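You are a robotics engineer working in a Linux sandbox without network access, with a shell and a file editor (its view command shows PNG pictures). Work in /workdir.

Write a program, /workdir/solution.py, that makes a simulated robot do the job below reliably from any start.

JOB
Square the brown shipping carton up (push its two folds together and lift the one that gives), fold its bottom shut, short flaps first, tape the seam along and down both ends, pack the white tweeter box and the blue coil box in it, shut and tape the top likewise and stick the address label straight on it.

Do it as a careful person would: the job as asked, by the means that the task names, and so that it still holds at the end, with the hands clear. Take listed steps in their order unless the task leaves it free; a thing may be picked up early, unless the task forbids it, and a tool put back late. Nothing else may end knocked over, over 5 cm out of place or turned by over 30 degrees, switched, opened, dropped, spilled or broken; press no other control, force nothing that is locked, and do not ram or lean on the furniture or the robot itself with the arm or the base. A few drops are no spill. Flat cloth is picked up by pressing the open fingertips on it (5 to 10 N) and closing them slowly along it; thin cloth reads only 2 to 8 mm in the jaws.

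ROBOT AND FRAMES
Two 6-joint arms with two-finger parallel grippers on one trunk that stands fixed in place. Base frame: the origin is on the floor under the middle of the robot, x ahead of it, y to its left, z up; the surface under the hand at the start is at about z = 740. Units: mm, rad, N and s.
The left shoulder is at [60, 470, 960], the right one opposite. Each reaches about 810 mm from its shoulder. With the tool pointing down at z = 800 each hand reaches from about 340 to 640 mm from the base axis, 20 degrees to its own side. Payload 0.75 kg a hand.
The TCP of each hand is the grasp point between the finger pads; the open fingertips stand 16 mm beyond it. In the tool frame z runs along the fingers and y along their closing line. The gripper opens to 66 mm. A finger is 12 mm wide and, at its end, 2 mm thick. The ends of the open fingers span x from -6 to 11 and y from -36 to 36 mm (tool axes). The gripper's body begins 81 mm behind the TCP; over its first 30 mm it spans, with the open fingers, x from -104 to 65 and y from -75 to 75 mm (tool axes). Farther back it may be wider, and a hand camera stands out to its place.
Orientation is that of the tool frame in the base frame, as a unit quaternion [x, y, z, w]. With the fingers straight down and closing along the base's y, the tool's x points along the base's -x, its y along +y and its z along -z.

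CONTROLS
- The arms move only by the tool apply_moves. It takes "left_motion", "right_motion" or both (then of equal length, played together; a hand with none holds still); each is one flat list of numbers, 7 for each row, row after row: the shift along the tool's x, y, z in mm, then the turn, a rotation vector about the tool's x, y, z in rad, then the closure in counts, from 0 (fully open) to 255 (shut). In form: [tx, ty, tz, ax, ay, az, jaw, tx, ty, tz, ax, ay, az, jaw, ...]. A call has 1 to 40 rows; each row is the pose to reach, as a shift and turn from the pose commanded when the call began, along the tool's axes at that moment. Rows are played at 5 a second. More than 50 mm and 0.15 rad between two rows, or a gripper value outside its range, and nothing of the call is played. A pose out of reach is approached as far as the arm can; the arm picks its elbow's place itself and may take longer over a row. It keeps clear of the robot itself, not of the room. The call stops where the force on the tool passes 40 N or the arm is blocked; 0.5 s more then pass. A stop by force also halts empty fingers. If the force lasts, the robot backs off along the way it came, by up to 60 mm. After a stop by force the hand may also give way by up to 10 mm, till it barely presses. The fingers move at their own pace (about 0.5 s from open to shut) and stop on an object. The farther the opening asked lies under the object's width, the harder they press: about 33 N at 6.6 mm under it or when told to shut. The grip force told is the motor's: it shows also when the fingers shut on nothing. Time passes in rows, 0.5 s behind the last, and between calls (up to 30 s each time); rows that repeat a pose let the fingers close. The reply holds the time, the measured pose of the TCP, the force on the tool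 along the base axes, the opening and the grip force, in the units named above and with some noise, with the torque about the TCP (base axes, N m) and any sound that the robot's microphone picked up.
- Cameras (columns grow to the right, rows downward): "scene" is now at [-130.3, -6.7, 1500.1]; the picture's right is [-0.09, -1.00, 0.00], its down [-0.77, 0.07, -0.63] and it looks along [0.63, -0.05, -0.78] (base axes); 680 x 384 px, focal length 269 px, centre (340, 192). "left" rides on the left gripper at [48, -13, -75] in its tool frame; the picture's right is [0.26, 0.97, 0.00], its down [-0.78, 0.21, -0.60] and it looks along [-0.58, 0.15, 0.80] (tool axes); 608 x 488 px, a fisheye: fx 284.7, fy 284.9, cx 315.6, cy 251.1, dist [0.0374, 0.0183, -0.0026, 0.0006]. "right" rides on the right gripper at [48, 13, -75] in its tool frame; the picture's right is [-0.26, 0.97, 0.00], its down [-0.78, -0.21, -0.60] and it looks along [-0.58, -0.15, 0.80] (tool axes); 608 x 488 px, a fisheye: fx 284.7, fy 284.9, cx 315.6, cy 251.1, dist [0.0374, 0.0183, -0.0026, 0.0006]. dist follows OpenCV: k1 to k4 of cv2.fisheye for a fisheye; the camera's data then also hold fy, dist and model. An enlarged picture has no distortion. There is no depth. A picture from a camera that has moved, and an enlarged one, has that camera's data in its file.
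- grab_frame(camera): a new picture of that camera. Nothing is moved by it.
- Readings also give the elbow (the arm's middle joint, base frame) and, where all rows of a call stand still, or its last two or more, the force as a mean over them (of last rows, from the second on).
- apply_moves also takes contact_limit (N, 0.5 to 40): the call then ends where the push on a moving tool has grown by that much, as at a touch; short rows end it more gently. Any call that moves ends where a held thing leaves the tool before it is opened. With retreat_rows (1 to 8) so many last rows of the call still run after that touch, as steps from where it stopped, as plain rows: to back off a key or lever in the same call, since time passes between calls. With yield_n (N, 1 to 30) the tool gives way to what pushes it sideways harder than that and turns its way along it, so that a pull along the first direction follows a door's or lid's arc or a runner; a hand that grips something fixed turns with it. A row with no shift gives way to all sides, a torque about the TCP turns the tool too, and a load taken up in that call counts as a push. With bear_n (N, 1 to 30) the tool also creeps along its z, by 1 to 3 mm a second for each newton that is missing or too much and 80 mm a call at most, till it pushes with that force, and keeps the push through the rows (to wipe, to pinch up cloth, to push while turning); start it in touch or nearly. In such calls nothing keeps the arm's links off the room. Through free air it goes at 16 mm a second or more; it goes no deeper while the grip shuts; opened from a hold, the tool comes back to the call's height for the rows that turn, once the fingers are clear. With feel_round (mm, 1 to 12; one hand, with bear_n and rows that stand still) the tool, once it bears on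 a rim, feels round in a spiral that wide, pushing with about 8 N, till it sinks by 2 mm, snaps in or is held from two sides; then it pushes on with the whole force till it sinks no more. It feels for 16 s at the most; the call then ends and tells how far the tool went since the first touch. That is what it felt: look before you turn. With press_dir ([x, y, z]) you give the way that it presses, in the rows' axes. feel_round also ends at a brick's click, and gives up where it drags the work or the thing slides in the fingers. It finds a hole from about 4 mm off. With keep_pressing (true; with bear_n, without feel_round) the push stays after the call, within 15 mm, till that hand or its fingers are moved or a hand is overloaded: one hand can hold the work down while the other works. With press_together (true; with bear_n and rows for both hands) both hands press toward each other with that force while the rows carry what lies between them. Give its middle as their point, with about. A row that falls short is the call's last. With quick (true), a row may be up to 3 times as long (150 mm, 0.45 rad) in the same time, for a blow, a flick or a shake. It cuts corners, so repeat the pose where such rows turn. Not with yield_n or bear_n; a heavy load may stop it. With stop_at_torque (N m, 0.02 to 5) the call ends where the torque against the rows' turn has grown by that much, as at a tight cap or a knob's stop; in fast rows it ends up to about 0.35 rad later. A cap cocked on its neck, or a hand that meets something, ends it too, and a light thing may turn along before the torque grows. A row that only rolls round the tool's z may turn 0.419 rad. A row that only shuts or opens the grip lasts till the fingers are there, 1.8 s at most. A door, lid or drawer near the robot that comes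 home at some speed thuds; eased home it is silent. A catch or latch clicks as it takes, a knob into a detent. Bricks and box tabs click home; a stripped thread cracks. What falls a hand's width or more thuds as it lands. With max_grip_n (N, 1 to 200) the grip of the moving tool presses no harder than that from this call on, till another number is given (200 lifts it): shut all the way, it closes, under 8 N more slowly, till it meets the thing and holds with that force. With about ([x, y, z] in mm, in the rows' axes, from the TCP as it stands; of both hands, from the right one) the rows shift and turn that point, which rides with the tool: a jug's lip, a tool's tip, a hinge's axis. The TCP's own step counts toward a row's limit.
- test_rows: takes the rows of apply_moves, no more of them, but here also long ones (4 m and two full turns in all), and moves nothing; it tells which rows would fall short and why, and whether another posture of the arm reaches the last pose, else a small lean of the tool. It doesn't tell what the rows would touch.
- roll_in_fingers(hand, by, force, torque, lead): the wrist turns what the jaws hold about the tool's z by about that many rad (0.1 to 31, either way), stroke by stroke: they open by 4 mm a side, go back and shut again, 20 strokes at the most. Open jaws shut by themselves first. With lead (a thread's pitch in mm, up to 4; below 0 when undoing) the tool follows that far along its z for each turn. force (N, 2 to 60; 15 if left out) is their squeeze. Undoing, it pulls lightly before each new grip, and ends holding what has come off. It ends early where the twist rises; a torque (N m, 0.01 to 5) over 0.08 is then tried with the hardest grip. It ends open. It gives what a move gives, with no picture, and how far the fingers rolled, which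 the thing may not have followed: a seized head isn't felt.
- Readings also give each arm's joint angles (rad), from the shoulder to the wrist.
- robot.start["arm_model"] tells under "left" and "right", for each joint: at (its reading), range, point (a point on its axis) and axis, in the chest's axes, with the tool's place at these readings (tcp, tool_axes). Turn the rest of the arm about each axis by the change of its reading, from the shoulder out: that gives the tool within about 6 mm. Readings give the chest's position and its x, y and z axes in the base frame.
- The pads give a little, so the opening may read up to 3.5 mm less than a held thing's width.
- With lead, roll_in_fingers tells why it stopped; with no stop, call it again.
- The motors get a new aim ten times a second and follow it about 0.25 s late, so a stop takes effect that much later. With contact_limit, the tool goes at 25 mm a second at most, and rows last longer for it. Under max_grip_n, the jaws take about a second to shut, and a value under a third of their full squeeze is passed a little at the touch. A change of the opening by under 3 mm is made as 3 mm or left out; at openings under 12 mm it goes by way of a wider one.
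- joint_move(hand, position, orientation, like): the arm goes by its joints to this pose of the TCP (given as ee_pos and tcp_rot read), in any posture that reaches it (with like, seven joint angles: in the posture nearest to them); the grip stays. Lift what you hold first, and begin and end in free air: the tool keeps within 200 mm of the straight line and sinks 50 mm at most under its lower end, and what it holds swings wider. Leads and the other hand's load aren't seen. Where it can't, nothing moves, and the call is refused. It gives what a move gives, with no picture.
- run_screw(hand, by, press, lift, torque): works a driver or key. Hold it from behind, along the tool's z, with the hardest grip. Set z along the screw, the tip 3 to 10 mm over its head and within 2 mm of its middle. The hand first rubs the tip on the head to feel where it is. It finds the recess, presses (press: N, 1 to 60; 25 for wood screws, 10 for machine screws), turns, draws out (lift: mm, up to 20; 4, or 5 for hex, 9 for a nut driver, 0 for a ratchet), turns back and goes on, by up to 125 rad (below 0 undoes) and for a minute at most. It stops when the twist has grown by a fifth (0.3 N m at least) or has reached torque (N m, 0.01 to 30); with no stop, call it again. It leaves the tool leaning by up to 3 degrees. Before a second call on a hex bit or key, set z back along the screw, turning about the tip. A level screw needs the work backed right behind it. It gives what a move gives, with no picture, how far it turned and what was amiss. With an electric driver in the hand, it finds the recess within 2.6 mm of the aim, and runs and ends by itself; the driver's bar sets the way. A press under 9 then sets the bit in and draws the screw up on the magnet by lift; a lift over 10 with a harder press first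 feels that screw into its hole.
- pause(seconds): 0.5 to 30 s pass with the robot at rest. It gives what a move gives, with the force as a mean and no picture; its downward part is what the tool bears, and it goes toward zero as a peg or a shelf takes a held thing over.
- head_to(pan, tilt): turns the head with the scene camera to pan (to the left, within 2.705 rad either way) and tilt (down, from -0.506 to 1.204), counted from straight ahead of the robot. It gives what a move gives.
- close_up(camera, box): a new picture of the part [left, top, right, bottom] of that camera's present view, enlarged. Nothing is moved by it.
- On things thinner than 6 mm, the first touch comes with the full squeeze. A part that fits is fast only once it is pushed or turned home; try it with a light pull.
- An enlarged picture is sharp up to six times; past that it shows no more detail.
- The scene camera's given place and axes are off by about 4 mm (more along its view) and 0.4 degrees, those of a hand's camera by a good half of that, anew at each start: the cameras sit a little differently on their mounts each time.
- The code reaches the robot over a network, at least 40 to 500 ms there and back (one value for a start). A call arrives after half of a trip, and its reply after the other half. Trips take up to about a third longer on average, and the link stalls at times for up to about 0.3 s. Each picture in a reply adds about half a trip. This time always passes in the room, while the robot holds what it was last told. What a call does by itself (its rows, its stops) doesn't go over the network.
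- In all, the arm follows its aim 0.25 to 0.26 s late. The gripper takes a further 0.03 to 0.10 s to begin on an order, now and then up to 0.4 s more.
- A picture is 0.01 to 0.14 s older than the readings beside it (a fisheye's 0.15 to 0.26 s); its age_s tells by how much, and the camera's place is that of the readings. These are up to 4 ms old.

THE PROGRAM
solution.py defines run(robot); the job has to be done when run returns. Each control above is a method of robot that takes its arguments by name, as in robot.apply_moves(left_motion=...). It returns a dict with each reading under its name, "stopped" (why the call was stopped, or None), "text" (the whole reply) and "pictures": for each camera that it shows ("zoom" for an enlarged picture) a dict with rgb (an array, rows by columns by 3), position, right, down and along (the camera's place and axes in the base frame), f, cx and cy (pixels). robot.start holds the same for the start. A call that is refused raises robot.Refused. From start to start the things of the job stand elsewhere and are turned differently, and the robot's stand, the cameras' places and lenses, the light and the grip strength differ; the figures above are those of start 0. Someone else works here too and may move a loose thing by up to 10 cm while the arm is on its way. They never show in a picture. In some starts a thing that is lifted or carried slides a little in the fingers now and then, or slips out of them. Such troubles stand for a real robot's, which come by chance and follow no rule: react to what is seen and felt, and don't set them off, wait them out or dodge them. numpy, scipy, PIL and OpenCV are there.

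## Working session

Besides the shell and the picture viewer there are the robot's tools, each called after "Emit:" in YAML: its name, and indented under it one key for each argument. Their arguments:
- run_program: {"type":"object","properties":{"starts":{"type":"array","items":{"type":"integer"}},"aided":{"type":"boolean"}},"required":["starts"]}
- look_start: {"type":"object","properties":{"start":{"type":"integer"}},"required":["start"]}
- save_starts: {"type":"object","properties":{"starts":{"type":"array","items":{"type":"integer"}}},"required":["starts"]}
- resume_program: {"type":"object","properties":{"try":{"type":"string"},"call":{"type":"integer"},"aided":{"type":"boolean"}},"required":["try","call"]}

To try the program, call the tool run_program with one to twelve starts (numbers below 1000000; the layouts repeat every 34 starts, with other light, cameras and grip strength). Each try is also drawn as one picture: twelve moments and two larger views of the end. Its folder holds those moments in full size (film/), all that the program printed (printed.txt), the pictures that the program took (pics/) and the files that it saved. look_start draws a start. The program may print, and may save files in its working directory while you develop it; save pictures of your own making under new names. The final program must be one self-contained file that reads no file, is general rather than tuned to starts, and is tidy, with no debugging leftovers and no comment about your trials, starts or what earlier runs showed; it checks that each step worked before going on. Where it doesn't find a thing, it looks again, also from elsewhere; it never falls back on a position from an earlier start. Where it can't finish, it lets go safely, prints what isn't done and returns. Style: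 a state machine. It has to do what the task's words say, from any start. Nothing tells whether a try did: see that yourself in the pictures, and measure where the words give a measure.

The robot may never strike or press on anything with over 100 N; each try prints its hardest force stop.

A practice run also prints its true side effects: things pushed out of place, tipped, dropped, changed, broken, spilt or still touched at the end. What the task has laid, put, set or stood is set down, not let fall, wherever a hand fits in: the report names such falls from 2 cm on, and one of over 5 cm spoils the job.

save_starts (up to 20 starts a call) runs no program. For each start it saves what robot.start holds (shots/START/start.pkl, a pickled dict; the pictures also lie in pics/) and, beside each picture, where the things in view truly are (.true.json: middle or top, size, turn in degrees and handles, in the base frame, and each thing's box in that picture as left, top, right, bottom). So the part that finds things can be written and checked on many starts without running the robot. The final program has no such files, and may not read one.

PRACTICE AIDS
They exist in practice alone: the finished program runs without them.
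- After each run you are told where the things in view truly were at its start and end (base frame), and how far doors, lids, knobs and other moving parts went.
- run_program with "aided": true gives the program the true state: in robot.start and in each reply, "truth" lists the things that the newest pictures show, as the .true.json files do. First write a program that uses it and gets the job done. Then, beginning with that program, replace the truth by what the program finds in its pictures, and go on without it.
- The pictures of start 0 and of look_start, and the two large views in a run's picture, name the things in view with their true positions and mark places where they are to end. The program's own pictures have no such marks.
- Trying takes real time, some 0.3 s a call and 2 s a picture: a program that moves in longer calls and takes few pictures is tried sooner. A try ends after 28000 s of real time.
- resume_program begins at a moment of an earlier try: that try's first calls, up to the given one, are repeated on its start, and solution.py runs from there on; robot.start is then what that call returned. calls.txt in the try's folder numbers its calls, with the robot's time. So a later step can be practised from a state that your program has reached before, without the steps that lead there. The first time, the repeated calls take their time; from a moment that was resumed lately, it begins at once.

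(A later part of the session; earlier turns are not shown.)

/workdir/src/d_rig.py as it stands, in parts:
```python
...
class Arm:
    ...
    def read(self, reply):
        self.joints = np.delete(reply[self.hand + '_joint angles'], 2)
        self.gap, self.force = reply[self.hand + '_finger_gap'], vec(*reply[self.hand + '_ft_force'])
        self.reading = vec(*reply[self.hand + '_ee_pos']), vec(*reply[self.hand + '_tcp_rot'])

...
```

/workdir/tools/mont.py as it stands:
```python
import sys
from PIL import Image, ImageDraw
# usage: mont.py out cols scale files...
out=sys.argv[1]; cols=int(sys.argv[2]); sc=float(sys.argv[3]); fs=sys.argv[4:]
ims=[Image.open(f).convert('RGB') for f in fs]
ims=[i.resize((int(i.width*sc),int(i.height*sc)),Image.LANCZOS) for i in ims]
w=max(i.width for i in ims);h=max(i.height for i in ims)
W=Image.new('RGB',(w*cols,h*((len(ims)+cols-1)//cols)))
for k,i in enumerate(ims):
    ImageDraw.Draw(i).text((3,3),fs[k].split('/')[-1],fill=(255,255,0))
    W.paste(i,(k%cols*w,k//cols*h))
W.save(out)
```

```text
survey 0 | make_room 62 | lay_out 85 | push_open 100 | raise_fold 137 | overbend 139 | stand_up 164 | fold_short 192 | fold_long 207 | hold_flaps 229 | take_gun 255 | tape 268 | check_tape 290 | hold_flaps 293 | take_gun 368 | tape 381 | check_tape 403 | lay_over 406 | stand_up2 430 | pack2 457 | pack2 495 | fold_short2 513 | fold_long2 568 | hold_flaps2 586 | take_gun2 609 | tape2 622 | check_tape2 644 | hold_flaps2 647 | take_gun2 751 | tape2 764 | check_tape2 786 | take_label2 789 | lay_label2 804 | press_label2 828 | tidy_up2 860 | The job is done.
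calls 875

start 222: the program ran to its end; ended at 2126 s after 875 calls; force stops 0; side effects: ship tray was pushed out of place; picture: runs/131_start222/film.png
truly, at the start (base frame, mm): brown shipping carton middle [402.0, -367.0, 742.0], turned -74.0 degrees; white tweeter box middle [310.0, 0.0, 769.0], turned -92.0 degrees; brown shipping carton inside top [359.0, -379.0, 818.0], turned -74.0 degrees; blue coil box middle [310.0, -90.0, 765.0], turned -88.0 degrees; address label middle [462.0, 3.0, 815.0], turned -88.0 degrees; orange parts tray middle [310.0, -45.0, 746.0], turned -90.0 degrees; brown shipping carton back bottom flap middle [357.0, -535.0, 751.0], turned to 0.0 degrees (shut 90.0, open 0.0); brown shipping carton front bottom flap middle [317.0, -391.0, 742.0], turned to 0.0 degrees (shut 90.0, open 0.0); brown shipping carton left bottom flap middle [311.0, -356.0, 748.0], turned to 0.0 degrees (shut 90.0, open 0.0); label feeder middle [488.0, 4.0, 777.0], turned -88.0 degrees; brown shipping carton back wall middle [443.0, -511.0, 751.0], turned to 178.0 degrees (shut 90.0, open 0.0); brown shipping carton left wall middle [393.0, -333.0, 748.0], turned to 2.0 degrees (shut 90.0, open 0.0); brown shipping carton back top flap middle [528.0, -487.0, 751.0], turned to 0.0 degrees (shut 90.0, open 0.0); brown shipping carton front top flap middle [488.0, -343.0, 742.0], turned to 0.0 degrees (shut 90.0, open 0.0); brown shipping carton left top flap middle [475.0, -310.0, 748.0], turned to 0.0 degrees (shut 90.0, open 0.0); red tape gun middle [411.0, -706.0, 769.0], turned 14.0 degrees
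truly, at the end (base frame, mm): brown shipping carton middle [413.0, -174.0, 866.0], turned 86.0 degrees; white tweeter box middle [308.0, 127.0, 769.0], turned -92.0 degrees; brown shipping carton inside top [337.0, -168.0, 911.0], turned 86.0 degrees; blue coil box middle [307.0, 37.0, 765.0], turned -88.0 degrees; address label middle [462.0, 3.0, 815.0], turned -88.0 degrees; red tape gun middle [406.0, -706.0, 769.0], turned 14.0 degrees; orange parts tray middle [308.0, 82.0, 746.0], turned -91.0 degrees; brown shipping carton right wall middle [345.0, -59.0, 866.0], turned to 91.7 degrees (shut 90.0, open 0.0); brown shipping carton right bottom flap middle [343.0, -97.0, 913.0], turned to 90.0 degrees (shut 90.0, open 0.0); lid middle [-130.0, -780.0, 973.0], turned 90.0 degrees; brown shipping carton right top flap middle [345.0, -59.0, 782.0], turned to 0.0 degrees (shut 90.0, open 0.0); brown shipping carton back bottom flap middle [298.0, -170.0, 917.0], turned to 90.3 degrees (shut 90.0, open 0.0); label feeder middle [488.0, 4.0, 777.0], turned -88.0 degrees
truly, parts that move: brown shipping carton back bottom flap turns from 90 (shut) to 0 (open) degrees: 0 at the start, -31.5 to 90.3 on the way, 90.3 at the end; brown shipping carton front bottom flap turns from 90 (shut) to 0 (open) degrees: 0 at the start, 0 to 90.3 on the way, 90.1 at the end; brown shipping carton left bottom flap turns from 90 (shut) to 0 (open) degrees: 0 at the start, 0 to 161.3 on the way, 90 at the end; brown shipping carton back wall turns from 90 (shut) to 0 (open) degrees: 178 at the start, 45 to 178 on the way, 88.3 at the end; brown shipping carton left wall turns from 90 (shut) to 0 (open) degrees: 2 at the start, 2 to 135 on the way, 91.7 at the end; brown shipping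 carton back top flap turns from 90 (shut) to 0 (open) degrees: 0 at the start, -1.3 to 4.6 on the way, -0.4 at the end; brown shipping carton front top flap turns from 90 (shut) to 0 (open) degrees: 0 at the start, -1.9 to 3.2 on the way, 1.5 at the end; brown shipping carton left top flap turns from 90 (shut) to 0 (open) degrees: 0 at the start, 0 to 0.1 on the way, 0.1 at the end
survey 0 | make_room 62 | make_room: the left hand has lost what it held
make_room 86 | lay_out 111 | push_open 148 | raise_fold 186 | overbend 188 | stand_up 203 | fold_short 229 | fold_long 245 | hold_flaps 263 | take_gun 288 | tape 301 | check_tape 323 | check_tape: the seam is not taped
hold_flaps 330 | take_gun 344 | tape 357 | check_tape 379 | check_tape: the seam is not taped
hold_flaps 386 | take_gun 401 | tape 412 | check_tape 434 | check_tape: the seam is not taped
hold_flaps 441 | take_gun 483 | tape 496 | check_tape 518 | check_tape: the seam is not taped
hold_flaps 525 | take_gun 543 | tape 555 | check_tape 577 | check_tape: the seam is not taped
hold_flaps 584 | take_gun 599 | tape 612 | check_tape 634 | check_tape: the seam is not taped
hold_flaps 641 | take_gun 657 | tape 668 | check_tape 691 | hold_flaps 694 | take_gun 773 | tape 786 | check_tape 808 | check_tape: the seam is not taped
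hold_flaps 815 | take_gun 833 | tape 846 | check_tape 868 | check_tape: the seam is not taped
calls 875

start 226: the program ran to its end; ended at 1917 s after 815 calls; force stops 1, the hardest at 40 N; side effects: none; picture: runs/131_start226/film.png
truly, at the start (base frame, mm): brown shipping carton middle [430.0, -237.0, 742.0], turned -70.0 degrees; white tweeter box middle [385.0, 66.0, 769.0], turned -178.0 degrees; brown shipping carton inside top [388.0, -252.0, 818.0], turned -70.0 degrees; blue coil box middle [296.0, 59.0, 765.0], turned -174.0 degrees; address label middle [510.0, 32.0, 815.0], turned -93.0 degrees; orange parts tray middle [340.0, 62.0, 746.0], turned -176.0 degrees; label feeder middle [536.0, 31.0, 777.0], turned -93.0 degrees; brown shipping carton front bottom flap middle [346.0, -267.0, 742.0], turned to 0.0 degrees (shut 90.0, open 0.0); brown shipping carton left bottom flap middle [338.0, -232.0, 748.0], turned to 0.0 degrees (shut 90.0, open 0.0); brown shipping carton back bottom flap middle [396.0, -408.0, 751.0], turned to 0.0 degrees (shut 90.0, open 0.0); brown shipping carton left wall middle [418.0, -204.0, 748.0], turned to 2.0 degrees (shut 90.0, open 0.0); brown shipping carton back wall middle [480.0, -378.0, 751.0], turned to 178.0 degrees (shut 90.0, open 0.0); brown shipping carton left top flap middle [498.0, -175.0, 748.0], turned to 0.0 degrees (shut 90.0, open 0.0); brown shipping carton front top flap middle [513.0, -207.0, 742.0], turned to 0.0 degrees (shut 90.0, open 0.0); brown shipping carton back top flap middle [564.0, -348.0, 751.0], turned to 0.0 degrees (shut 90.0, open 0.0)
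truly, at the end (base frame, mm): brown shipping carton middle [424.0, -193.0, 792.0], turned -94.0 degrees; address label middle [323.0, -182.0, 845.0], turned 176.0 degrees; red tape gun middle [416.0, -664.0, 769.0], turned 3.0 degrees; orange parts tray middle [343.0, 68.0, 746.0], turned -176.0 degrees; brown shipping carton left wall middle [355.0, -75.0, 792.0], turned to 90.3 degrees (shut 90.0, open 0.0); brown shipping carton left top flap middle [352.0, -114.0, 839.0], turned to 89.9 degrees (shut 90.0, open 0.0); lid middle [-130.0, -730.0, 973.0], turned 90.0 degrees; label feeder middle [536.0, 31.0, 777.0], turned -93.0 degrees
truly, parts that move: brown shipping carton front bottom flap turns from 90 (shut) to 0 (open) degrees: 0 at the start, 0 to 90.4 on the way, 90 at the end; brown shipping carton left bottom flap turns from 90 (shut) to 0 (open) degrees: 0 at the start, 0 to 158.7 on the way, 89.7 at the end; brown shipping carton back bottom flap turns from 90 (shut) to 0 (open) degrees: 0 at the start, -30.6 to 90.3 on the way, 90 at the end; brown shipping carton left wall turns from 90 (shut) to 0 (open) degrees: 2 at the start, 2 to 135 on the way, 90.3 at the end; brown shipping carton back wall turns from 90 (shut) to 0 (open) degrees: 178 at the start, 45 to 178 on the way, 89.7 at the end; brown shipping carton left top flap turns from 90 (shut) to 0 (open) degrees: 0 at the start, 0 to 155.1 on the way, 89.9 at the end; brown shipping carton front top flap turns from 90 (shut) to 0 (open) degrees: 0 at the start, -1.5 to 90.3 on the way, 90 at the end; brown shipping carton back top flap turns from 90 (shut) to 0 (open) degrees: 0 at the start, -30.2 to 90.3 on the way, 90.2 at the end
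survey 0 | make_room 62 | lay_out 86 | push_open 102 | raise_fold 138 | overbend 140 | stand_up 163 | fold_short 190 | fold_long 206 | hold_flaps 222 | take_gun 244 | tape 257 | check_tape 279 | hold_flaps 282 | take_gun 366 | tape 379 | check_tape 401 | lay_over 404 | stand_up2 430 | pack2 457 | pack2 501 | fold_short2 518 | fold_long2 555 | hold_flaps2 572 | take_gun2 594 | tape2 606 | check_tape2 628 | hold_flaps2 631 | take_gun2 710 | tape2 722 | check_tape2 745 | take_label2 748 | lay_label2 762 | press_label2 789 | tidy_up2 815 | The job is done.
calls 815

start 228: the program ran to its end; ended at 2068 s after 975 calls; force stops 0; side effects: none; picture: runs/131_start228/film.png
truly, at the start (base frame, mm): white tweeter box middle [420.0, 30.0, 769.0], turned -105.0 degrees; brown shipping carton inside top [485.0, -270.0, 818.0], turned -104.0 degrees; blue coil box middle [399.0, -57.0, 765.0], turned -101.0 degrees; address label middle [568.0, 2.0, 815.0], turned -77.0 degrees; orange parts tray middle [409.0, -13.0, 746.0], turned -103.0 degrees; brown shipping carton back bottom flap middle [407.0, -405.0, 751.0], turned to 0.0 degrees (shut 90.0, open 0.0); label feeder middle [593.0, 8.0, 777.0], turned -77.0 degrees; brown shipping carton front bottom flap middle [442.0, -260.0, 742.0], turned to 0.0 degrees (shut 90.0, open 0.0); brown shipping carton left bottom flap middle [454.0, -226.0, 748.0], turned to 0.0 degrees (shut 90.0, open 0.0); brown shipping carton back wall middle [494.0, -426.0, 751.0], turned to 178.0 degrees (shut 90.0, open 0.0); brown shipping carton left wall middle [537.0, -246.0, 748.0], turned to 2.0 degrees (shut 90.0, open 0.0); brown shipping carton back top flap middle [580.0, -447.0, 751.0], turned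 to 0.0 degrees (shut 90.0, open 0.0); brown shipping carton front top flap middle [615.0, -301.0, 742.0], turned to 0.0 degrees (shut 90.0, open 0.0); brown shipping carton left top flap middle [620.0, -266.0, 748.0], turned to 0.0 degrees (shut 90.0, open 0.0)
truly, at the end (base frame, mm): brown shipping carton middle [433.0, -215.0, 792.0], turned -80.0 degrees; address label middle [332.0, -240.0, 845.0], turned -169.0 degrees; lid middle [-30.0, -730.0, 973.0], turned 90.0 degrees; spray can middle [-30.0, -730.0, 889.0], turned 90.0 degrees; red tape gun middle [546.0, -702.0, 769.0], turned -12.0 degrees; orange parts tray middle [415.0, -7.0, 746.0], turned -101.0 degrees; glue bottle middle [-30.0, -930.0, 887.0], turned -180.0 degrees; brown shipping carton left wall middle [337.0, -120.0, 792.0], turned to 88.9 degrees (shut 90.0, open 0.0); brown shipping carton left top flap middle [345.0, -157.0, 839.0], turned to 89.9 degrees (shut 90.0, open 0.0)
truly, parts that move: brown shipping carton back bottom flap turns from 90 (shut) to 0 (open) degrees: 0 at the start, -27 to 90.4 on the way, 90 at the end; brown shipping carton front bottom flap turns from 90 (shut) to 0 (open) degrees: 0 at the start, 0 to 90.4 on the way, 90 at the end; brown shipping carton left bottom flap turns from 90 (shut) to 0 (open) degrees: 0 at the start, 0 to 157.6 on the way, 89.7 at the end; brown shipping carton back wall turns from 90 (shut) to 0 (open) degrees: 178 at the start, 45 to 178 on the way, 91.1 at the end; brown shipping carton left wall turns from 90 (shut) to 0 (open) degrees: 2 at the start, 2 to 135 on the way, 88.9 at the end; brown shipping carton back top flap turns from 90 (shut) to 0 (open) degrees: 0 at the start, -30.4 to 90.3 on the way, 90.2 at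 the end; brown shipping carton front top flap turns from 90 (shut) to 0 (open) degrees: 0 at the start, -3 to 90.3 on the way, 90.1 at the end; brown shipping carton left top flap turns from 90 (shut) to 0 (open) degrees: 0 at the start, -1.2 to 157.9 on the way, 89.9 at the end
survey 0 | make_room 62 | make_room: the left hand has lost what it held
make_room 87 | lay_out 113 | push_open 178 | raise_fold 212 | overbend 214 | stand_up 230 | fold_short 258 | fold_long 296 | hold_flaps 318 | take_gun 341 | tape 354 | check_tape 376 | hold_flaps 379 | take_gun 462 | tape 475 | check_tape 497 | lay_over 500 | stand_up2 525 | pack2 556 | pack2 593 | fold_short2 611 | fold_long2 671 | hold_flaps2 691 | take_gun2 714 | tape2 727 | check_tape2 749 | hold_flaps2 752 | take_gun2 829 | tape2 842 | check_tape2 864 | take_label2 867 | lay_label2 907 | press_label2 933 | tidy_up2 960 | The job is done.
calls 975

start 229: the program ran to its end; ended at 2393 s after 1037 calls; force stops 0; side effects: none; picture: runs/131_start229/film.png
truly, at the start (base frame, mm): brown shipping carton middle [420.0, -355.0, 742.0], turned -90.0 degrees; white tweeter box middle [311.0, -151.0, 769.0], turned 88.0 degrees; brown shipping carton inside top [375.0, -355.0, 818.0], turned -90.0 degrees; blue coil box middle [311.0, -61.0, 765.0], turned 92.0 degrees; address label middle [499.0, -25.0, 815.0], turned -90.0 degrees; brown shipping carton back wall middle [420.0, -505.0, 751.0], turned to 178.0 degrees (shut 90.0, open 0.0); brown shipping carton back bottom flap middle [331.0, -505.0, 751.0], turned to 0.0 degrees (shut 90.0, open 0.0); orange parts tray middle [311.0, -106.0, 746.0], turned 90.0 degrees; brown shipping carton front bottom flap middle [331.0,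 -355.0, 742.0], turned to 0.0 degrees (shut 90.0, open 0.0); brown shipping carton left wall middle [420.0, -320.0, 748.0], turned to 2.0 degrees (shut 90.0, open 0.0); brown shipping carton back top flap middle [509.0, -505.0, 751.0], turned to 0.0 degrees (shut 90.0, open 0.0); brown shipping carton left bottom flap middle [335.0, -320.0, 748.0], turned to 0.0 degrees (shut 90.0, open 0.0); brown shipping carton front top flap middle [509.0, -355.0, 742.0], turned to 0.0 degrees (shut 90.0, open 0.0); brown shipping carton left top flap middle [505.0, -320.0, 748.0], turned to 0.0 degrees (shut 90.0, open 0.0); label feeder middle [525.0, -25.0, 777.0], turned -90.0 degrees; red tape gun middle [430.0, -705.0, 769.0], turned 5.0 degrees
truly, at the end (base frame, mm): brown shipping carton middle [400.0, -318.0, 792.0], turned -90.0 degrees; address label middle [299.0, -314.0, 845.0], turned 179.0 degrees; red tape gun middle [430.0, -702.0, 769.0], turned 5.0 degrees; brown shipping carton right wall middle [322.0, -427.0, 792.0], turned to 91.2 degrees (shut 90.0, open 0.0); brown shipping carton right top flap middle [323.0, -389.0, 839.0], turned to 89.8 degrees (shut 90.0, open 0.0); lid middle [-130.0, -780.0, 973.0], turned 90.0 degrees
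truly, parts that move: brown shipping carton back wall turns from 90 (shut) to 0 (open) degrees: 178 at the start, 45 to 178 on the way, 88.8 at the end; brown shipping carton back bottom flap turns from 90 (shut) to 0 (open) degrees: 0 at the start, -31.1 to 90.3 on the way, 90 at the end; brown shipping carton front bottom flap turns from 90 (shut) to 0 (open) degrees: 0 at the start, 0 to 90.3 on the way, 90 at the end; brown shipping carton left wall turns from 90 (shut) to 0 (open) degrees: 2 at the start, 2 to 135 on the way, 91.2 at the end; brown shipping carton back top flap turns from 90 (shut) to 0 (open) degrees: 0 at the start, -32.1 to 90.3 on the way, 90.1 at the end; brown shipping carton left bottom flap turns from 90 (shut) to 0 (open) degrees: 0 at the start, 0 to 161.7 on the way, 89.7 at the end; brown shipping carton front top flap turns from 90 (shut) to 0 (open) degrees: 0 at the start, -2 to 90.3 on the way, 90 at the end; brown shipping carton left top flap turns from 90 (shut) to 0 (open) degrees: 0 at the start, -0.9 to 159.8 on the way, 89.8 at the end
survey 0 | make_room 62 | make_room: the left hand has lost what it held
make_room 90 | lay_out 116 | push_open 132 | raise_fold 171 | overbend 173 | stand_up 189 | fold_short 217 | fold_long 233 | hold_flaps 250 | take_gun 276 | tape 289 | check_tape 311 | check_tape: the seam is not taped
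hold_flaps 318 | take_gun 332 | tape 345 | check_tape 367 | check_tape: the seam is not taped
hold_flaps 374 | take_gun 390 | tape 400 | check_tape 422 | hold_flaps 425 | take_gun 502 | tape 515 | check_tape 537 | lay_over 540 | stand_up2 565 | pack2 593 | pack2 629 | fold_short2 647 | fold_short: the tray's rim was missed
find_carton2 672 | fold_short2 679 | fold_long2 737 | hold_flaps2 756 | take_gun2 781 | tape2 794 | check_tape2 816 | hold_flaps2 819 | take_gun2 892 | tape2 905 | check_tape2 927 | take_label2 930 | lay_label2 965 | press_label2 990 | tidy_up2 1021 | The job is done.
calls 1037

start 231: the program ran to its end; ended at 2172 s after 873 calls; force stops 0; side effects: none; picture: runs/131_start231/film.png
truly, at the start (base frame, mm): brown shipping carton middle [383.0, -249.0, 742.0], turned -73.0 degrees; white tweeter box middle [339.0, 22.0, 769.0], turned 93.0 degrees; brown shipping carton inside top [340.0, -262.0, 818.0], turned -73.0 degrees; blue coil box middle [330.0, 111.0, 765.0], turned 97.0 degrees; address label middle [507.0, 14.0, 815.0], turned -123.0 degrees; brown shipping carton back bottom flap middle [343.0, -418.0, 751.0], turned to 0.0 degrees (shut 90.0, open 0.0); brown shipping carton back wall middle [427.0, -392.0, 751.0], turned to 178.0 degrees (shut 90.0, open 0.0); brown shipping carton front bottom flap middle [298.0, -275.0, 742.0], turned to 0.0 degrees (shut 90.0, open 0.0); orange parts tray middle [335.0, 66.0, 746.0], turned 95.0 degrees; brown shipping carton left bottom flap middle [291.0, -241.0, 748.0], turned to 0.0 degrees (shut 90.0, open 0.0); brown shipping carton left wall middle [372.0, -215.0, 748.0], turned to 2.0 degrees (shut 90.0, open 0.0); label feeder middle [529.0, -1.0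, 777.0], turned -123.0 degrees; brown shipping carton back top flap middle [512.0, -365.0, 751.0], turned to 0.0 degrees (shut 90.0, open 0.0); brown shipping carton front top flap middle [467.0, -222.0, 742.0], turned to 0.0 degrees (shut 90.0, open 0.0); brown shipping carton left top flap middle [453.0, -190.0, 748.0], turned to 0.0 degrees (shut 90.0, open 0.0); red tape gun middle [460.0, -595.0, 769.0], turned 10.0 degrees
truly, at the end (base frame, mm): brown shipping carton middle [418.0, -195.0, 792.0], turned -96.0 degrees; address label middle [316.0, -185.0, 845.0], turned 173.0 degrees; orange parts tray middle [334.0, 66.0, 746.0], turned 96.0 degrees; red tape gun middle [459.0, -592.0, 769.0], turned 10.0 degrees; brown shipping carton left wall middle [353.0, -76.0, 792.0], turned to 89.0 degrees (shut 90.0, open 0.0); brown shipping carton left top flap middle [350.0, -114.0, 839.0], turned to 90.0 degrees (shut 90.0, open 0.0); lid middle [-130.0, -730.0, 973.0], turned 90.0 degrees
truly, parts that move: brown shipping carton back bottom flap turns from 90 (shut) to 0 (open) degrees: 0 at the start, -30.8 to 90.3 on the way, 90 at the end; brown shipping carton back wall turns from 90 (shut) to 0 (open) degrees: 178 at the start, 45 to 178 on the way, 91 at the end; brown shipping carton front bottom flap turns from 90 (shut) to 0 (open) degrees: 0 at the start, -0.1 to 90.4 on the way, 90 at the end; brown shipping carton left bottom flap turns from 90 (shut) to 0 (open) degrees: 0 at the start, 0 to 159.1 on the way, 89.7 at the end; brown shipping carton left wall turns from 90 (shut) to 0 (open) degrees: 2 at the start, 2 to 135 on the way, 89 at the end; brown shipping carton back top flap turns from 90 (shut) to 0 (open) degrees: 0 at the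 start, -31.1 to 90.3 on the way, 90.3 at the end; brown shipping carton front top flap turns from 90 (shut) to 0 (open) degrees: 0 at the start, -2.1 to 90.3 on the way, 90.1 at the end; brown shipping carton left top flap turns from 90 (shut) to 0 (open) degrees: 0 at the start, 0 to 157 on the way, 90 at the end
survey 0 | make_room 62 | make_room: the left hand has lost what it held
make_room 87 | lay_out 108 | push_open 132 | raise_fold 167 | overbend 169 | stand_up 185 | fold_short 211 | fold_long 227 | hold_flaps 247 | take_gun 272 | tape 285 | check_tape 307 | hold_flaps 310 | take_gun 388 | tape 401 | check_tape 423 | lay_over 426 | stand_up2 450 | pack2 479 | pack2 516 | fold_short2 533 | fold_long2 593 | hold_flaps2 612 | take_gun2 639 | tape2 652 | check_tape2 674 | hold_flaps2 677 | take_gun2 755 | tape2 767 | check_tape2 789 | take_label2 792 | lay_label2 805 | press_label2 829 | tidy_up2 857 | The job is done.
calls 873

start 232: the program ran to its end; ended at 2168 s after 893 calls; force stops 0; side effects: none; picture: runs/131_start232/film.png
truly, at the start (base frame, mm): brown shipping carton middle [389.0, -291.0, 742.0], turned -93.0 degrees; white tweeter box middle [357.0, 91.0, 769.0], turned -98.0 degrees; brown shipping carton inside top [344.0, -288.0, 818.0], turned -93.0 degrees; blue coil box middle [347.0, 1.0, 765.0], turned -94.0 degrees; address label middle [502.0, 72.0, 815.0], turned -73.0 degrees; orange parts tray middle [352.0, 46.0, 746.0], turned -96.0 degrees; label feeder middle [527.0, 80.0, 777.0], turned -73.0 degrees; brown shipping carton front bottom flap middle [300.0, -285.0, 742.0], turned to 0.0 degrees (shut 90.0, open 0.0); brown shipping carton left bottom flap middle [306.0, -251.0, 748.0],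 turned to 0.0 degrees (shut 90.0, open 0.0); brown shipping carton back bottom flap middle [291.0, -435.0, 751.0], turned to 0.0 degrees (shut 90.0, open 0.0); brown shipping carton left wall middle [391.0, -256.0, 748.0], turned to 2.0 degrees (shut 90.0, open 0.0); brown shipping carton back wall middle [380.0, -440.0, 751.0], turned to 178.0 degrees (shut 90.0, open 0.0); brown shipping carton left top flap middle [475.0, -261.0, 748.0], turned to 0.0 degrees (shut 90.0, open 0.0); brown shipping carton front top flap middle [477.0, -296.0, 742.0], turned to 0.0 degrees (shut 90.0, open 0.0); brown shipping carton back top flap middle [469.0, -445.0, 751.0], turned to 0.0 degrees (shut 90.0, open 0.0); red tape gun middle [418.0, -614.0, 769.0], turned -11.0 degrees
truly, at the end (base frame, mm): brown shipping carton middle [425.0, -194.0, 792.0], turned -94.0 degrees; address label middle [320.0, -185.0, 845.0], turned 176.0 degrees; red tape gun middle [417.0, -613.0, 769.0], turned -11.0 degrees; orange parts tray middle [354.0, 49.0, 746.0], turned -99.0 degrees; brown shipping carton left wall middle [357.0, -77.0, 792.0], turned to 89.3 degrees (shut 90.0, open 0.0); brown shipping carton left top flap middle [355.0, -115.0, 839.0], turned to 90.0 degrees (shut 90.0, open 0.0); label feeder middle [527.0, 80.0, 777.0], turned -73.0 degrees; lid middle [-130.0, -730.0, 973.0], turned 90.0 degrees
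truly, parts that move: brown shipping carton front bottom flap turns from 90 (shut) to 0 (open) degrees: 0 at the start, 0 to 90.3 on the way, 90 at the end; brown shipping carton left bottom flap turns from 90 (shut) to 0 (open) degrees: 0 at the start, 0 to 159.4 on the way, 89.7 at the end; brown shipping carton back bottom flap turns from 90 (shut) to 0 (open) degrees: 0 at the start, -31.1 to 90.3 on the way, 90 at the end; brown shipping carton left wall turns from 90 (shut) to 0 (open) degrees: 2 at the start, 2 to 135 on the way, 89.3 at the end; brown shipping carton back wall turns from 90 (shut) to 0 (open) degrees: 178 at the start, 45 to 178 on the way, 90.7 at the end; brown shipping carton left top flap turns from 90 (shut) to 0 (open) degrees: 0 at the start, 0 to 154.2 on the way, 90 at the end; brown shipping carton front top flap turns from 90 (shut) to 0 (open) degrees: 0 at the start, -1.8 to 90.4 on the way, 90 at the end; brown shipping carton back top flap turns from 90 (shut) to 0 (open) degrees: 0 at the start, -31.1 to 90.3 on the way, 90.3 at the end
survey 0 | make_room 62 | make_room: the left hand has lost what it held
make_room 87 | lay_out 108 | push_open 148 | raise_fold 185 | overbend 187 | stand_up 202 | fold_short 228 | fold_long 244 | hold_flaps 264 | take_gun 286 | tape 298 | check_tape 320 | hold_flaps 323 | take_gun 404 | tape 414 | check_tape 436 | lay_over 439 | stand_up2 465 | pack2 491 | pack2 529 | fold_short2 546 | fold_long2 606 | hold_flaps2 625 | take_gun2 648 | tape2 660 | check_tape2 682 | hold_flaps2 685 | take_gun2 766 | tape2 779 | check_tape2 801 | take_label2 804 | lay_label2 819 | press_label2 848 | tidy_up2 877 | The job is done.
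calls 893

start 235: the program ran to its end; ended at 2346 s after 893 calls; force stops 0; side effects: none; picture: runs/131_start235/film.png
truly, at the start (base frame, mm): white tweeter box middle [393.0, 12.0, 769.0], turned -98.0 degrees; brown shipping carton inside top [453.0, -310.0, 818.0], turned -76.0 degrees; blue coil box middle [384.0, -78.0, 765.0], turned -94.0 degrees; address label middle [530.0, -18.0, 815.0], turned -98.0 degrees; orange parts tray middle [388.0, -33.0, 746.0], turned -96.0 degrees; brown shipping carton back bottom flap middle [446.0, -466.0, 751.0], turned to 0.0 degrees (shut 90.0, open 0.0); brown shipping carton front bottom flap middle [410.0, -321.0, 742.0], turned to 0.0 degrees (shut 90.0, open 0.0); brown shipping carton left bottom flap middle [406.0, -286.0, 748.0], turned to 0.0 degrees (shut 90.0, open 0.0); brown shipping carton back wall middle [533.0, -445.0, 751.0], turned to 178.0 degrees (shut 90.0, open 0.0); label feeder middle [556.0, -21.0, 777.0], turned -98.0 degrees; brown shipping carton left wall middle [488.0, -265.0, 748.0], turned to 2.0 degrees (shut 90.0, open 0.0); brown shipping carton back top flap middle [619.0, -424.0, 751.0], turned to 0.0 degrees (shut 90.0, open 0.0); brown shipping carton front top flap middle [583.0, -278.0, 742.0], turned to 0.0 degrees (shut 90.0, open 0.0); brown shipping carton left top flap middle [571.0, -245.0, 748.0], turned to 0.0 degrees (shut 90.0, open 0.0); red tape gun middle [470.0, -708.0, 769.0], turned 15.0 degrees
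truly, at the end (base frame, mm): brown shipping carton middle [425.0, -246.0, 792.0], turned -98.0 degrees; address label middle [325.0, -231.0, 845.0], turned 171.0 degrees; red tape gun middle [468.0, -707.0, 769.0], turned 16.0 degrees; lid middle [-80.0, -780.0, 973.0], turned 90.0 degrees; orange parts tray middle [388.0, -30.0, 746.0], turned -98.0 degrees; spray can middle [-80.0, -780.0, 889.0], turned 90.0 degrees
truly, parts that move: brown shipping carton back bottom flap turns from 90 (shut) to 0 (open) degrees: 0 at the start, -30.9 to 90.3 on the way, 90 at the end; brown shipping carton front bottom flap turns from 90 (shut) to 0 (open) degrees: 0 at the start, 0 to 90.3 on the way, 90 at the end; brown shipping carton left bottom flap turns from 90 (shut) to 0 (open) degrees: 0 at the start, 0 to 154.2 on the way, 89.7 at the end; brown shipping carton back wall turns from 90 (shut) to 0 (open) degrees: 178 at the start, 45 to 178 on the way, 89.8 at the end; brown shipping carton left wall turns from 90 (shut) to 0 (open) degrees: 2 at the start, 2 to 135 on the way, 90.2 at the end; brown shipping carton back top flap turns from 90 (shut) to 0 (open) degrees: 0 at the start, -31 to 90.3 on the way, 90.3 at the end; brown shipping carton front top flap turns from 90 (shut) to 0 (open) degrees: 0 at the start, -3.2 to 90.3 on the way, 90 at the end; brown shipping carton left top flap turns from 90 (shut) to 0 (open) degrees: 0 at the start, -1.6 to 158.5 on the way, 90 at the end
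survey 0 | make_room 62 | lay_out 90 | push_open 129 | raise_fold 162 | overbend 164 | stand_up 186 | fold_short 214 | fold_long 228 | hold_flaps 251 | take_gun 277 | tape 290 | check_tape 312 | hold_flaps 315 | take_gun 376 | tape 389 | check_tape 411 | lay_over 414 | stand_up2 460 | pack2 488 | pack2 526 | fold_short2 542 | fold_long2 602 | hold_flaps2 624 | take_gun2 648 | tape2 661 | check_tape2 683 | hold_flaps2 686 | take_gun2 766 | tape2 779 | check_tape2 801 | take_label2 804 | lay_label2 819 | press_label2 846 | tidy_up2 877 | The job is done.
calls 893
```

```bash
cd /workdir; for r in 208 242 221 222 226 228 229 231 232 235; do echo == $r; awk '/STATE make_room/{f++} f==1' runs/131_start$r/log.txt | grep -v see | awk '/adv/{g=1} g' | head -5 | cut -c1-62 | tr '\n' '|'; echo; done; echo;  awk '/STATE make_room/{f++} f==1' runs/131_start208/log.txt | tail -38 | cut -c1-90 | head -30; ls runs/131_start222/pics | grep right | tail -30 | tr '\n' ' '; grep -A3 "STATE check_tape" runs/131_start222/log.txt | head -8
```

```text
== 208
  adv 80 14 l 326,58,744 lag -1,0,6 F-12,16,17|  m 81 l 327,58,746 lag 0,-0,0 g27 F0,-1,-9|  m 82 l 327,57,748 lag -0,-1,3 g5 F1,-4,-3|  m 83 l 323,119,748 lag -3,-6,2 g5 F10,-14,-3|  m 84 l 325,121,748 lag -1,-3,1 g17 F7,-10,-9|
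== 242
  adv 79 12 l 326,57,744 lag 0,-2,4 F-6,9,12|  m 80 l 326,58,746 lag 1,-1,1 g27 F-0,1,-9|  m 81 l 326,56,749 lag 1,-3,4 g5 F2,-3,-4|  ! 82 stopped in row 9 (left hand): the held thing left the t|  m 82 l 323,107,747 lag 0,0,0 g0 F-4,5,-0|
== 221
  adv 76 8 l 344,67,745 lag -3,1,1 F-5,8,12|  m 77 l 344,67,745 lag -3,1,-1 g27 F4,-4,-0|  m 78 l 343,64,747 lag -3,-2,0 g5 F2,-4,1|  m 79 l 341,202,747 lag -5,-5,-1 g6 F10,-10,-10|  m 80 l 342,203,747 lag -4,-4,-1 g18 F-1,2,1|
== 222
  adv 77 10 l 310,52,744 lag -1,-1,2 F-11,18,15|  m 78 l 312,49,751 lag 1,-4,5 g27 F7,-8,-8|  m 79 l 312,49,751 lag 1,-3,5 g4 F5,-6,-2|  ! 80 stopped in row 8 (left hand): the held thing left the t|  m 80 l 310,101,747 lag 0,0,0 g0 F-4,6,-0|
== 226
  adv 77 10 l 334,136,745 lag 0,0,3 F-4,7,16|  m 78 l 335,136,747 lag 0,-0,1 g27 F4,-6,-9|  m 79 l 333,135,748 lag -1,-1,2 g5 F4,-6,-2|  m 80 l 334,152,748 lag -1,-5,1 g5 F9,-12,-1|  m 81 l 334,155,748 lag -1,-3,1 g17 F8,-8,-8|
== 228
  adv 78 10 l 425,84,744 lag -0,-0,2 F-10,9,8|  m 79 l 427,81,748 lag 2,-3,3 g27 F-11,9,-0|  m 80 l 428,79,749 lag 3,-4,4 g4 F-1,-0,0|  ! 81 stopped in row 11 (left hand): the held thing left the |  m 81 l 426,154,746 lag 0,0,0 g0 F2,-2,0|
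== 229
  adv 81 14 l 309,-9,745 lag 1,1,7 F-9,16,16|  m 82 l 311,-12,749 lag 2,-2,3 g27 F8,-16,-8|  m 83 l 311,-12,750 lag 3,-2,4 g5 F6,-10,-2|  ! 84 stopped in row 7 (left hand): the held thing left the t|  m 84 l 308,26,747 lag 0,0,0 g0 F-2,2,0|
== 231
  adv 78 12 l 329,164,744 lag -1,0,4 F-5,7,12|  m 79 l 329,163,747 lag -1,-0,2 g27 F4,-4,-10|  m 80 l 328,162,749 lag -2,-2,4 g4 F7,-7,-1|  ! 81 stopped in row 8 (left hand): the held thing left the t|  m 81 l 331,202,747 lag 0,0,0 g0 F2,-2,0|
== 232
  adv 78 12 l 358,147,744 lag 0,1,4 F-5,8,18|  m 79 l 358,146,745 lag -0,-0,0 g27 F12,-9,-9|  m 80 l 357,144,748 lag -1,-2,3 g5 F5,-5,0|  ! 81 stopped in row 10 (left hand): the held thing left the |  m 81 l 358,202,747 lag 0,0,0 g0 F-2,1,-0|
== 235
  adv 81 14 l 397,61,744 lag -1,-0,6 F-13,14,13|  m 82 l 397,62,744 lag -1,1,-1 g27 F3,-4,-9|  m 83 l 397,60,748 lag -1,-1,3 g5 F1,-2,-2|  m 84 l 397,163,748 lag -1,-7,1 g5 F13,-12,-1|  m 85 l 396,163,748 lag -1,-7,1 g17 F-3,2,-1|

  m 84 l 325,121,748 lag -1,-3,1 g17 F7,-10,-9
  m 85 l 325,124,829 lag -1,-0,-1 g17 F-2,1,-9
  m 86 l 243,230,1027 lag 3,0,3 g17 F6,-6,-2
  see 87 tray 307,29,79 0.75/53 
  see 88 white 298,-15,-102 0.98/41 
  see 89 blue 315,73,82 1.00/44 
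  see 90 label  456,-98,10 1.00/46 
  see 91 label  456,-98,10 1.00/46 
  m 93 r 501,-173,851 lag 1,-2,1 g0 F-6,-3,4
  see 95 label  456,-98,10 1.00/64 
  m 96 r 501,-167,773 lag 2,-3,1 g0 F-11,-6,6
  m 97 r 500,-165,772 lag 2,-1,-0 g0 F-11,-4,6
  m 98 r 499,-163,772 lag 1,1,-0 g0 F-6,-4,6
  m 99 r 489,-124,853 lag -3,5,3 g0 F-2,0,-9
  m 101 r 300,-739,1045 lag 0,1,1 g0 F10,-10,3
  see 102 label  453,-80,11 1.00/46 
  see 103 label  452,-80,10 1.00/46 
  m 105 r 496,-153,849 lag -0,-1,-1 g0 F3,-0,6
  see 107 label  453,-79,11 1.00/64 
  m 108 r 496,-147,772 lag 1,-1,0 g0 F-11,-7,7
  m 109 r 489,-125,851 lag -4,4,1 g0 F-2,-0,-10
  m 111 r 300,-740,1045 lag 0,-0,1 g0 F9,-9,2
  see 112 label  452,-77,10 1.00/46 
  see 113 label  452,-77,10 1.00/46 
  m 115 r 494,-149,849 lag -1,1,-1 g0 F2,0,6
  see 117 label  452,-77,10 1.00/65 
  m 118 r 494,-145,772 lag -0,-2,-0 g0 F-12,-8,8
  m 119 r 493,-144,771 lag -1,0,-1 g0 F-12,-8,6
  m 120 r 487,-123,852 lag -4,6,2 g0 F-2,1,-10
  m 122 r 301,-740,1045 lag 1,-0,1 g0 F8,-10,2
804_right.json 804_right.png 839_right.json 839_right.png 850_right.json 850_right.png 854_right.json 854_right.png 858_right.json 858_right.png 862_right.json 862_right.png 865_right.json 865_right.png 874_right.json 874_right.png 901_right.json 901_right.png 912_right.json 912_right.png 916_right.json 916_right.png 919_right.json 919_right.png 923_right.json 923_right.png 926_right.json 926_right.png 935_right.json 935_right.png STATE check_tape 323 t=767
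  see 324 carton 337,-162,-97,90,90,90,95,90 0.98/120 bb=90 bw=89 fb=90 ft=2 lb=90 lw=91 rb=90 rw=91 C 259,-154,866 y-97 t90 I 336,-164,911
  m 325 r 313,-378,995 lag 3,-3,2 g66 F11,3,1
  m 327 l 240,230,1027 lag 0,-0,3 g60 F6,-9,3
--
STATE check_tape 379 t=909
  see 380 carton 339,-160,-98,90,90,90,91,90 1.00/131 bb=90 bt=2 bw=89 fb=90 lb=90 lw=91 rb=90 rw=91 C 262,-151,866 y-98 t90 I 338,-162,911
  m 381 r 307,-371,993 lag -2,2,0 g66 F11,4,1
```

```bash
cd /workdir; python3 - <<'E'
import sys; sys.path.insert(0,'tools')
from lib import *
import glob
def pics(r,calls):
    L=open(f'runs/{r}/calls.txt').read().split('\n')
    fs=sorted(glob.glob(f'runs/{r}/pics/*_right.png'),key=lambda f:int(f.split('/')[-1].split('_')[0]))
    return fs
fs=pics('131_start222',0); print([f.split('/')[-1][:3] for f in fs][20:60])
E
sed -n '322,327p' runs/131_start222/calls.txt; ls runs/131_start222/pics | grep -v json | awk -F_ '$1>325 && $1<350' | tr '\n' ' '; awk '/STATE fold_short2 647/{f=1} /STATE find_carton2/{f=0} f' runs/131_start229/log.txt | cut -c1-100 | tail -16
```

```text
['372', '395', '406', '411', '414', '418', '421', '431', '455', '464', '468', '472', '476', '479', '489', '501', '540', '552', '556', '559', '563', '566', '576', '602', '613', '617', '620', '624', '627', '637', '660', '672', '676', '679', '683', '686', '696', '720', '729', '734']
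322 764.2 s apply_moves
323 767.2 s apply_moves
324 767.4 s close_up
325 776.1 s apply_moves
326 776.3 s grab_frame
327 782.7 s apply_moves
332_zoom.png 334_zoom.png 335_right.png 336_zoom.png 346_zoom.png 347_right.png STATE fold_short2 647 t=1543
  see 648 carton 346,-294,-91,2,-0,0,-10,90 0.78/135 bb=90 bt=-10 bw=88 fb=90 lb=90 lw=92 rb=90 rw=9
  see 649 tray 305,36,-91 0.97/70 
  see 650 tray 304,36,-91 0.99/71 
  m 651 l 305,131,831 lag -1,-1,1 g26 F1,-2,5
  see 653 tray 304,36,-91 1.00/132 
  m 654 l 307,131,765 lag 1,-1,-0 g26 F3,-3,6
  m 655 l 306,131,752 lag 0,-1,0 g26 F2,-4,5
  adv 661 12 l 305,132,742 lag -1,-0,2 F-4,5,12
  m 662 l 306,132,742 lag -1,-0,-0 g27 F-4,4,-1
  m 663 l 306,132,743 lag -0,0,0 g18 F-2,3,4
  m 664 l 306,132,744 lag 0,-1,1 g30 F2,-4,-5
  m 665 l 307,142,800 lag 1,-0,-2 g30 F6,-8,-7
  m 666 l 240,228,1025 lag -0,-2,1 g30 F2,1,-8
  m 669 r 301,-744,1026 lag 1,-6,-18 g66 F-8,10,-6
  m 671 r 299,-742,1046 lag -1,-2,2 g66 F-9,9,-7
```

```bash
cd /workdir; ls runs/131_start229/pics | grep right.png | awk -F_ '$1>305 && $1<440' | tr '\n' ' '; python3 tools/mont.py scratch/m.png 3 0.9 runs/131_start222/pics/335_right.png runs/131_start222/pics/334_zoom.png runs/131_start222/pics/395_right.png; grep -v "see" runs/131_start222/log.txt | awk '/STATE tape 301/{f=1} /STATE check_tape 323/{f=0} f' | cut -c1-110
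```

```text
322_right.png 333_right.png 338_right.png 341_right.png 345_right.png 348_right.png 358_right.png 381_right.png 393_right.png 397_right.png 400_right.png 404_right.png 407_right.png 417_right.png STATE tape 301 t=702
  gun 303 0.71/64 in -33,-44,248 at 515,-587,891 lean 17 side 17 err 2,0,-1
  m 305 r 333,-216,1192 lag 5,-8,-2 g22 F-10,-6,-16
  gun 307 0.81/57 in -47,-47,243 at 355,-151,966 lean 24 side 1 err 1,3,1
  m 308 r 328,-202,1177 lag 7,-7,-3 g22 F-2,-2,-4
  gun 310 0.84/61 in -51,-48,245 at 345,-147,947 lean 22 side 0 err 2,2,-0
  m 312 r 276,-532,995 lag -1,-0,-3 g22 F-7,10,-4
  gun 314 0.66/56 in -36,-57,248 at 306,-308,911 lean 77 side 0 err 3,0,-1
  m 315 r 286,-531,983 lag -1,-3,-1 g22 F0,-2,0
  gun 317 0.71/60 in -39,-49,247 at 326,-303,915 lean 82 side -0 err 2,1,0
  m 318 r 286,-512,1142 lag -2,-8,-1 g23 F2,-2,-12
  m 320 r 325,-747,751 lag -1,-2,-1 g22 F-9,8,3
  m 321 r 326,-748,752 lag 0,-3,-0 g66 F-4,3,4
  m 322 r 323,-747,841 lag -2,-2,-1 g66 F-1,-0,-9
  m 323 l 349,-87,987 lag 1,1,-1 g60 F-2,3,-9
```

View /workdir/scratch/m.png

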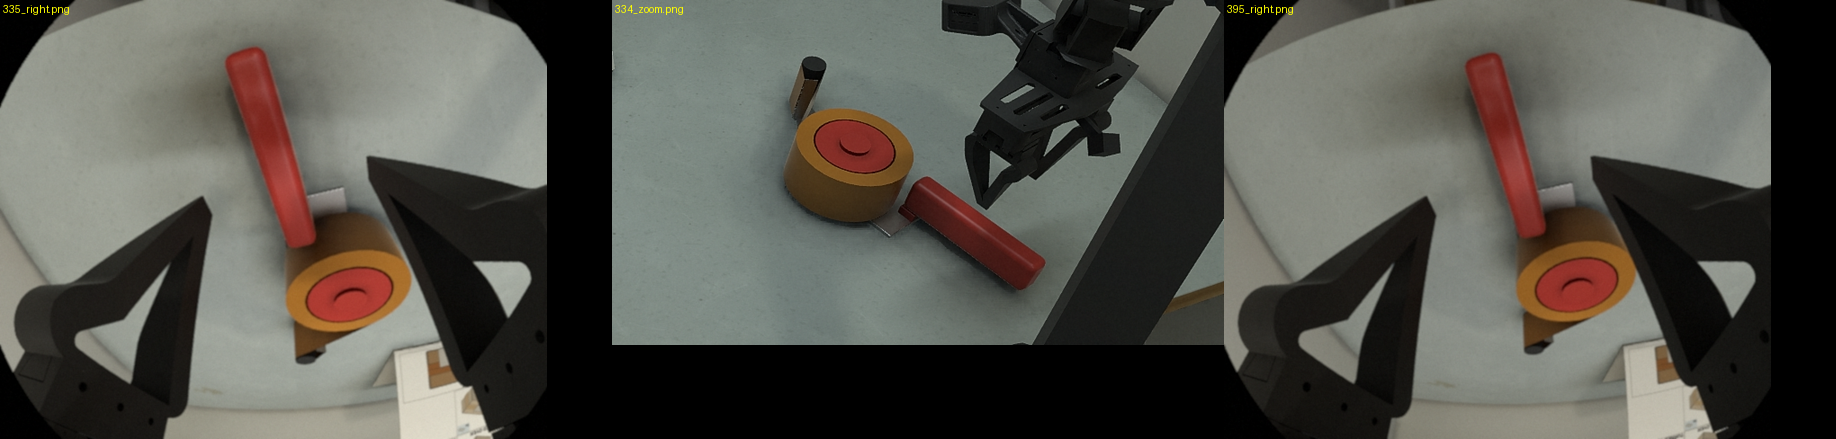

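```bash
cd /workdir; ls runs/131_start222/pics | grep right.png | awk -F_ '$1>310 && $1<400' | tr '\n' ' '; python3 tools/mont.py scratch/m.png 3 0.8 runs/131_start222/pics/372_right.png runs/131_start222/pics/431_right.png runs/131_start229/pics/358_right.png
```

```text
335_right.png 347_right.png 351_right.png 354_right.png 359_right.png 362_right.png 372_right.png 395_right.png 
```

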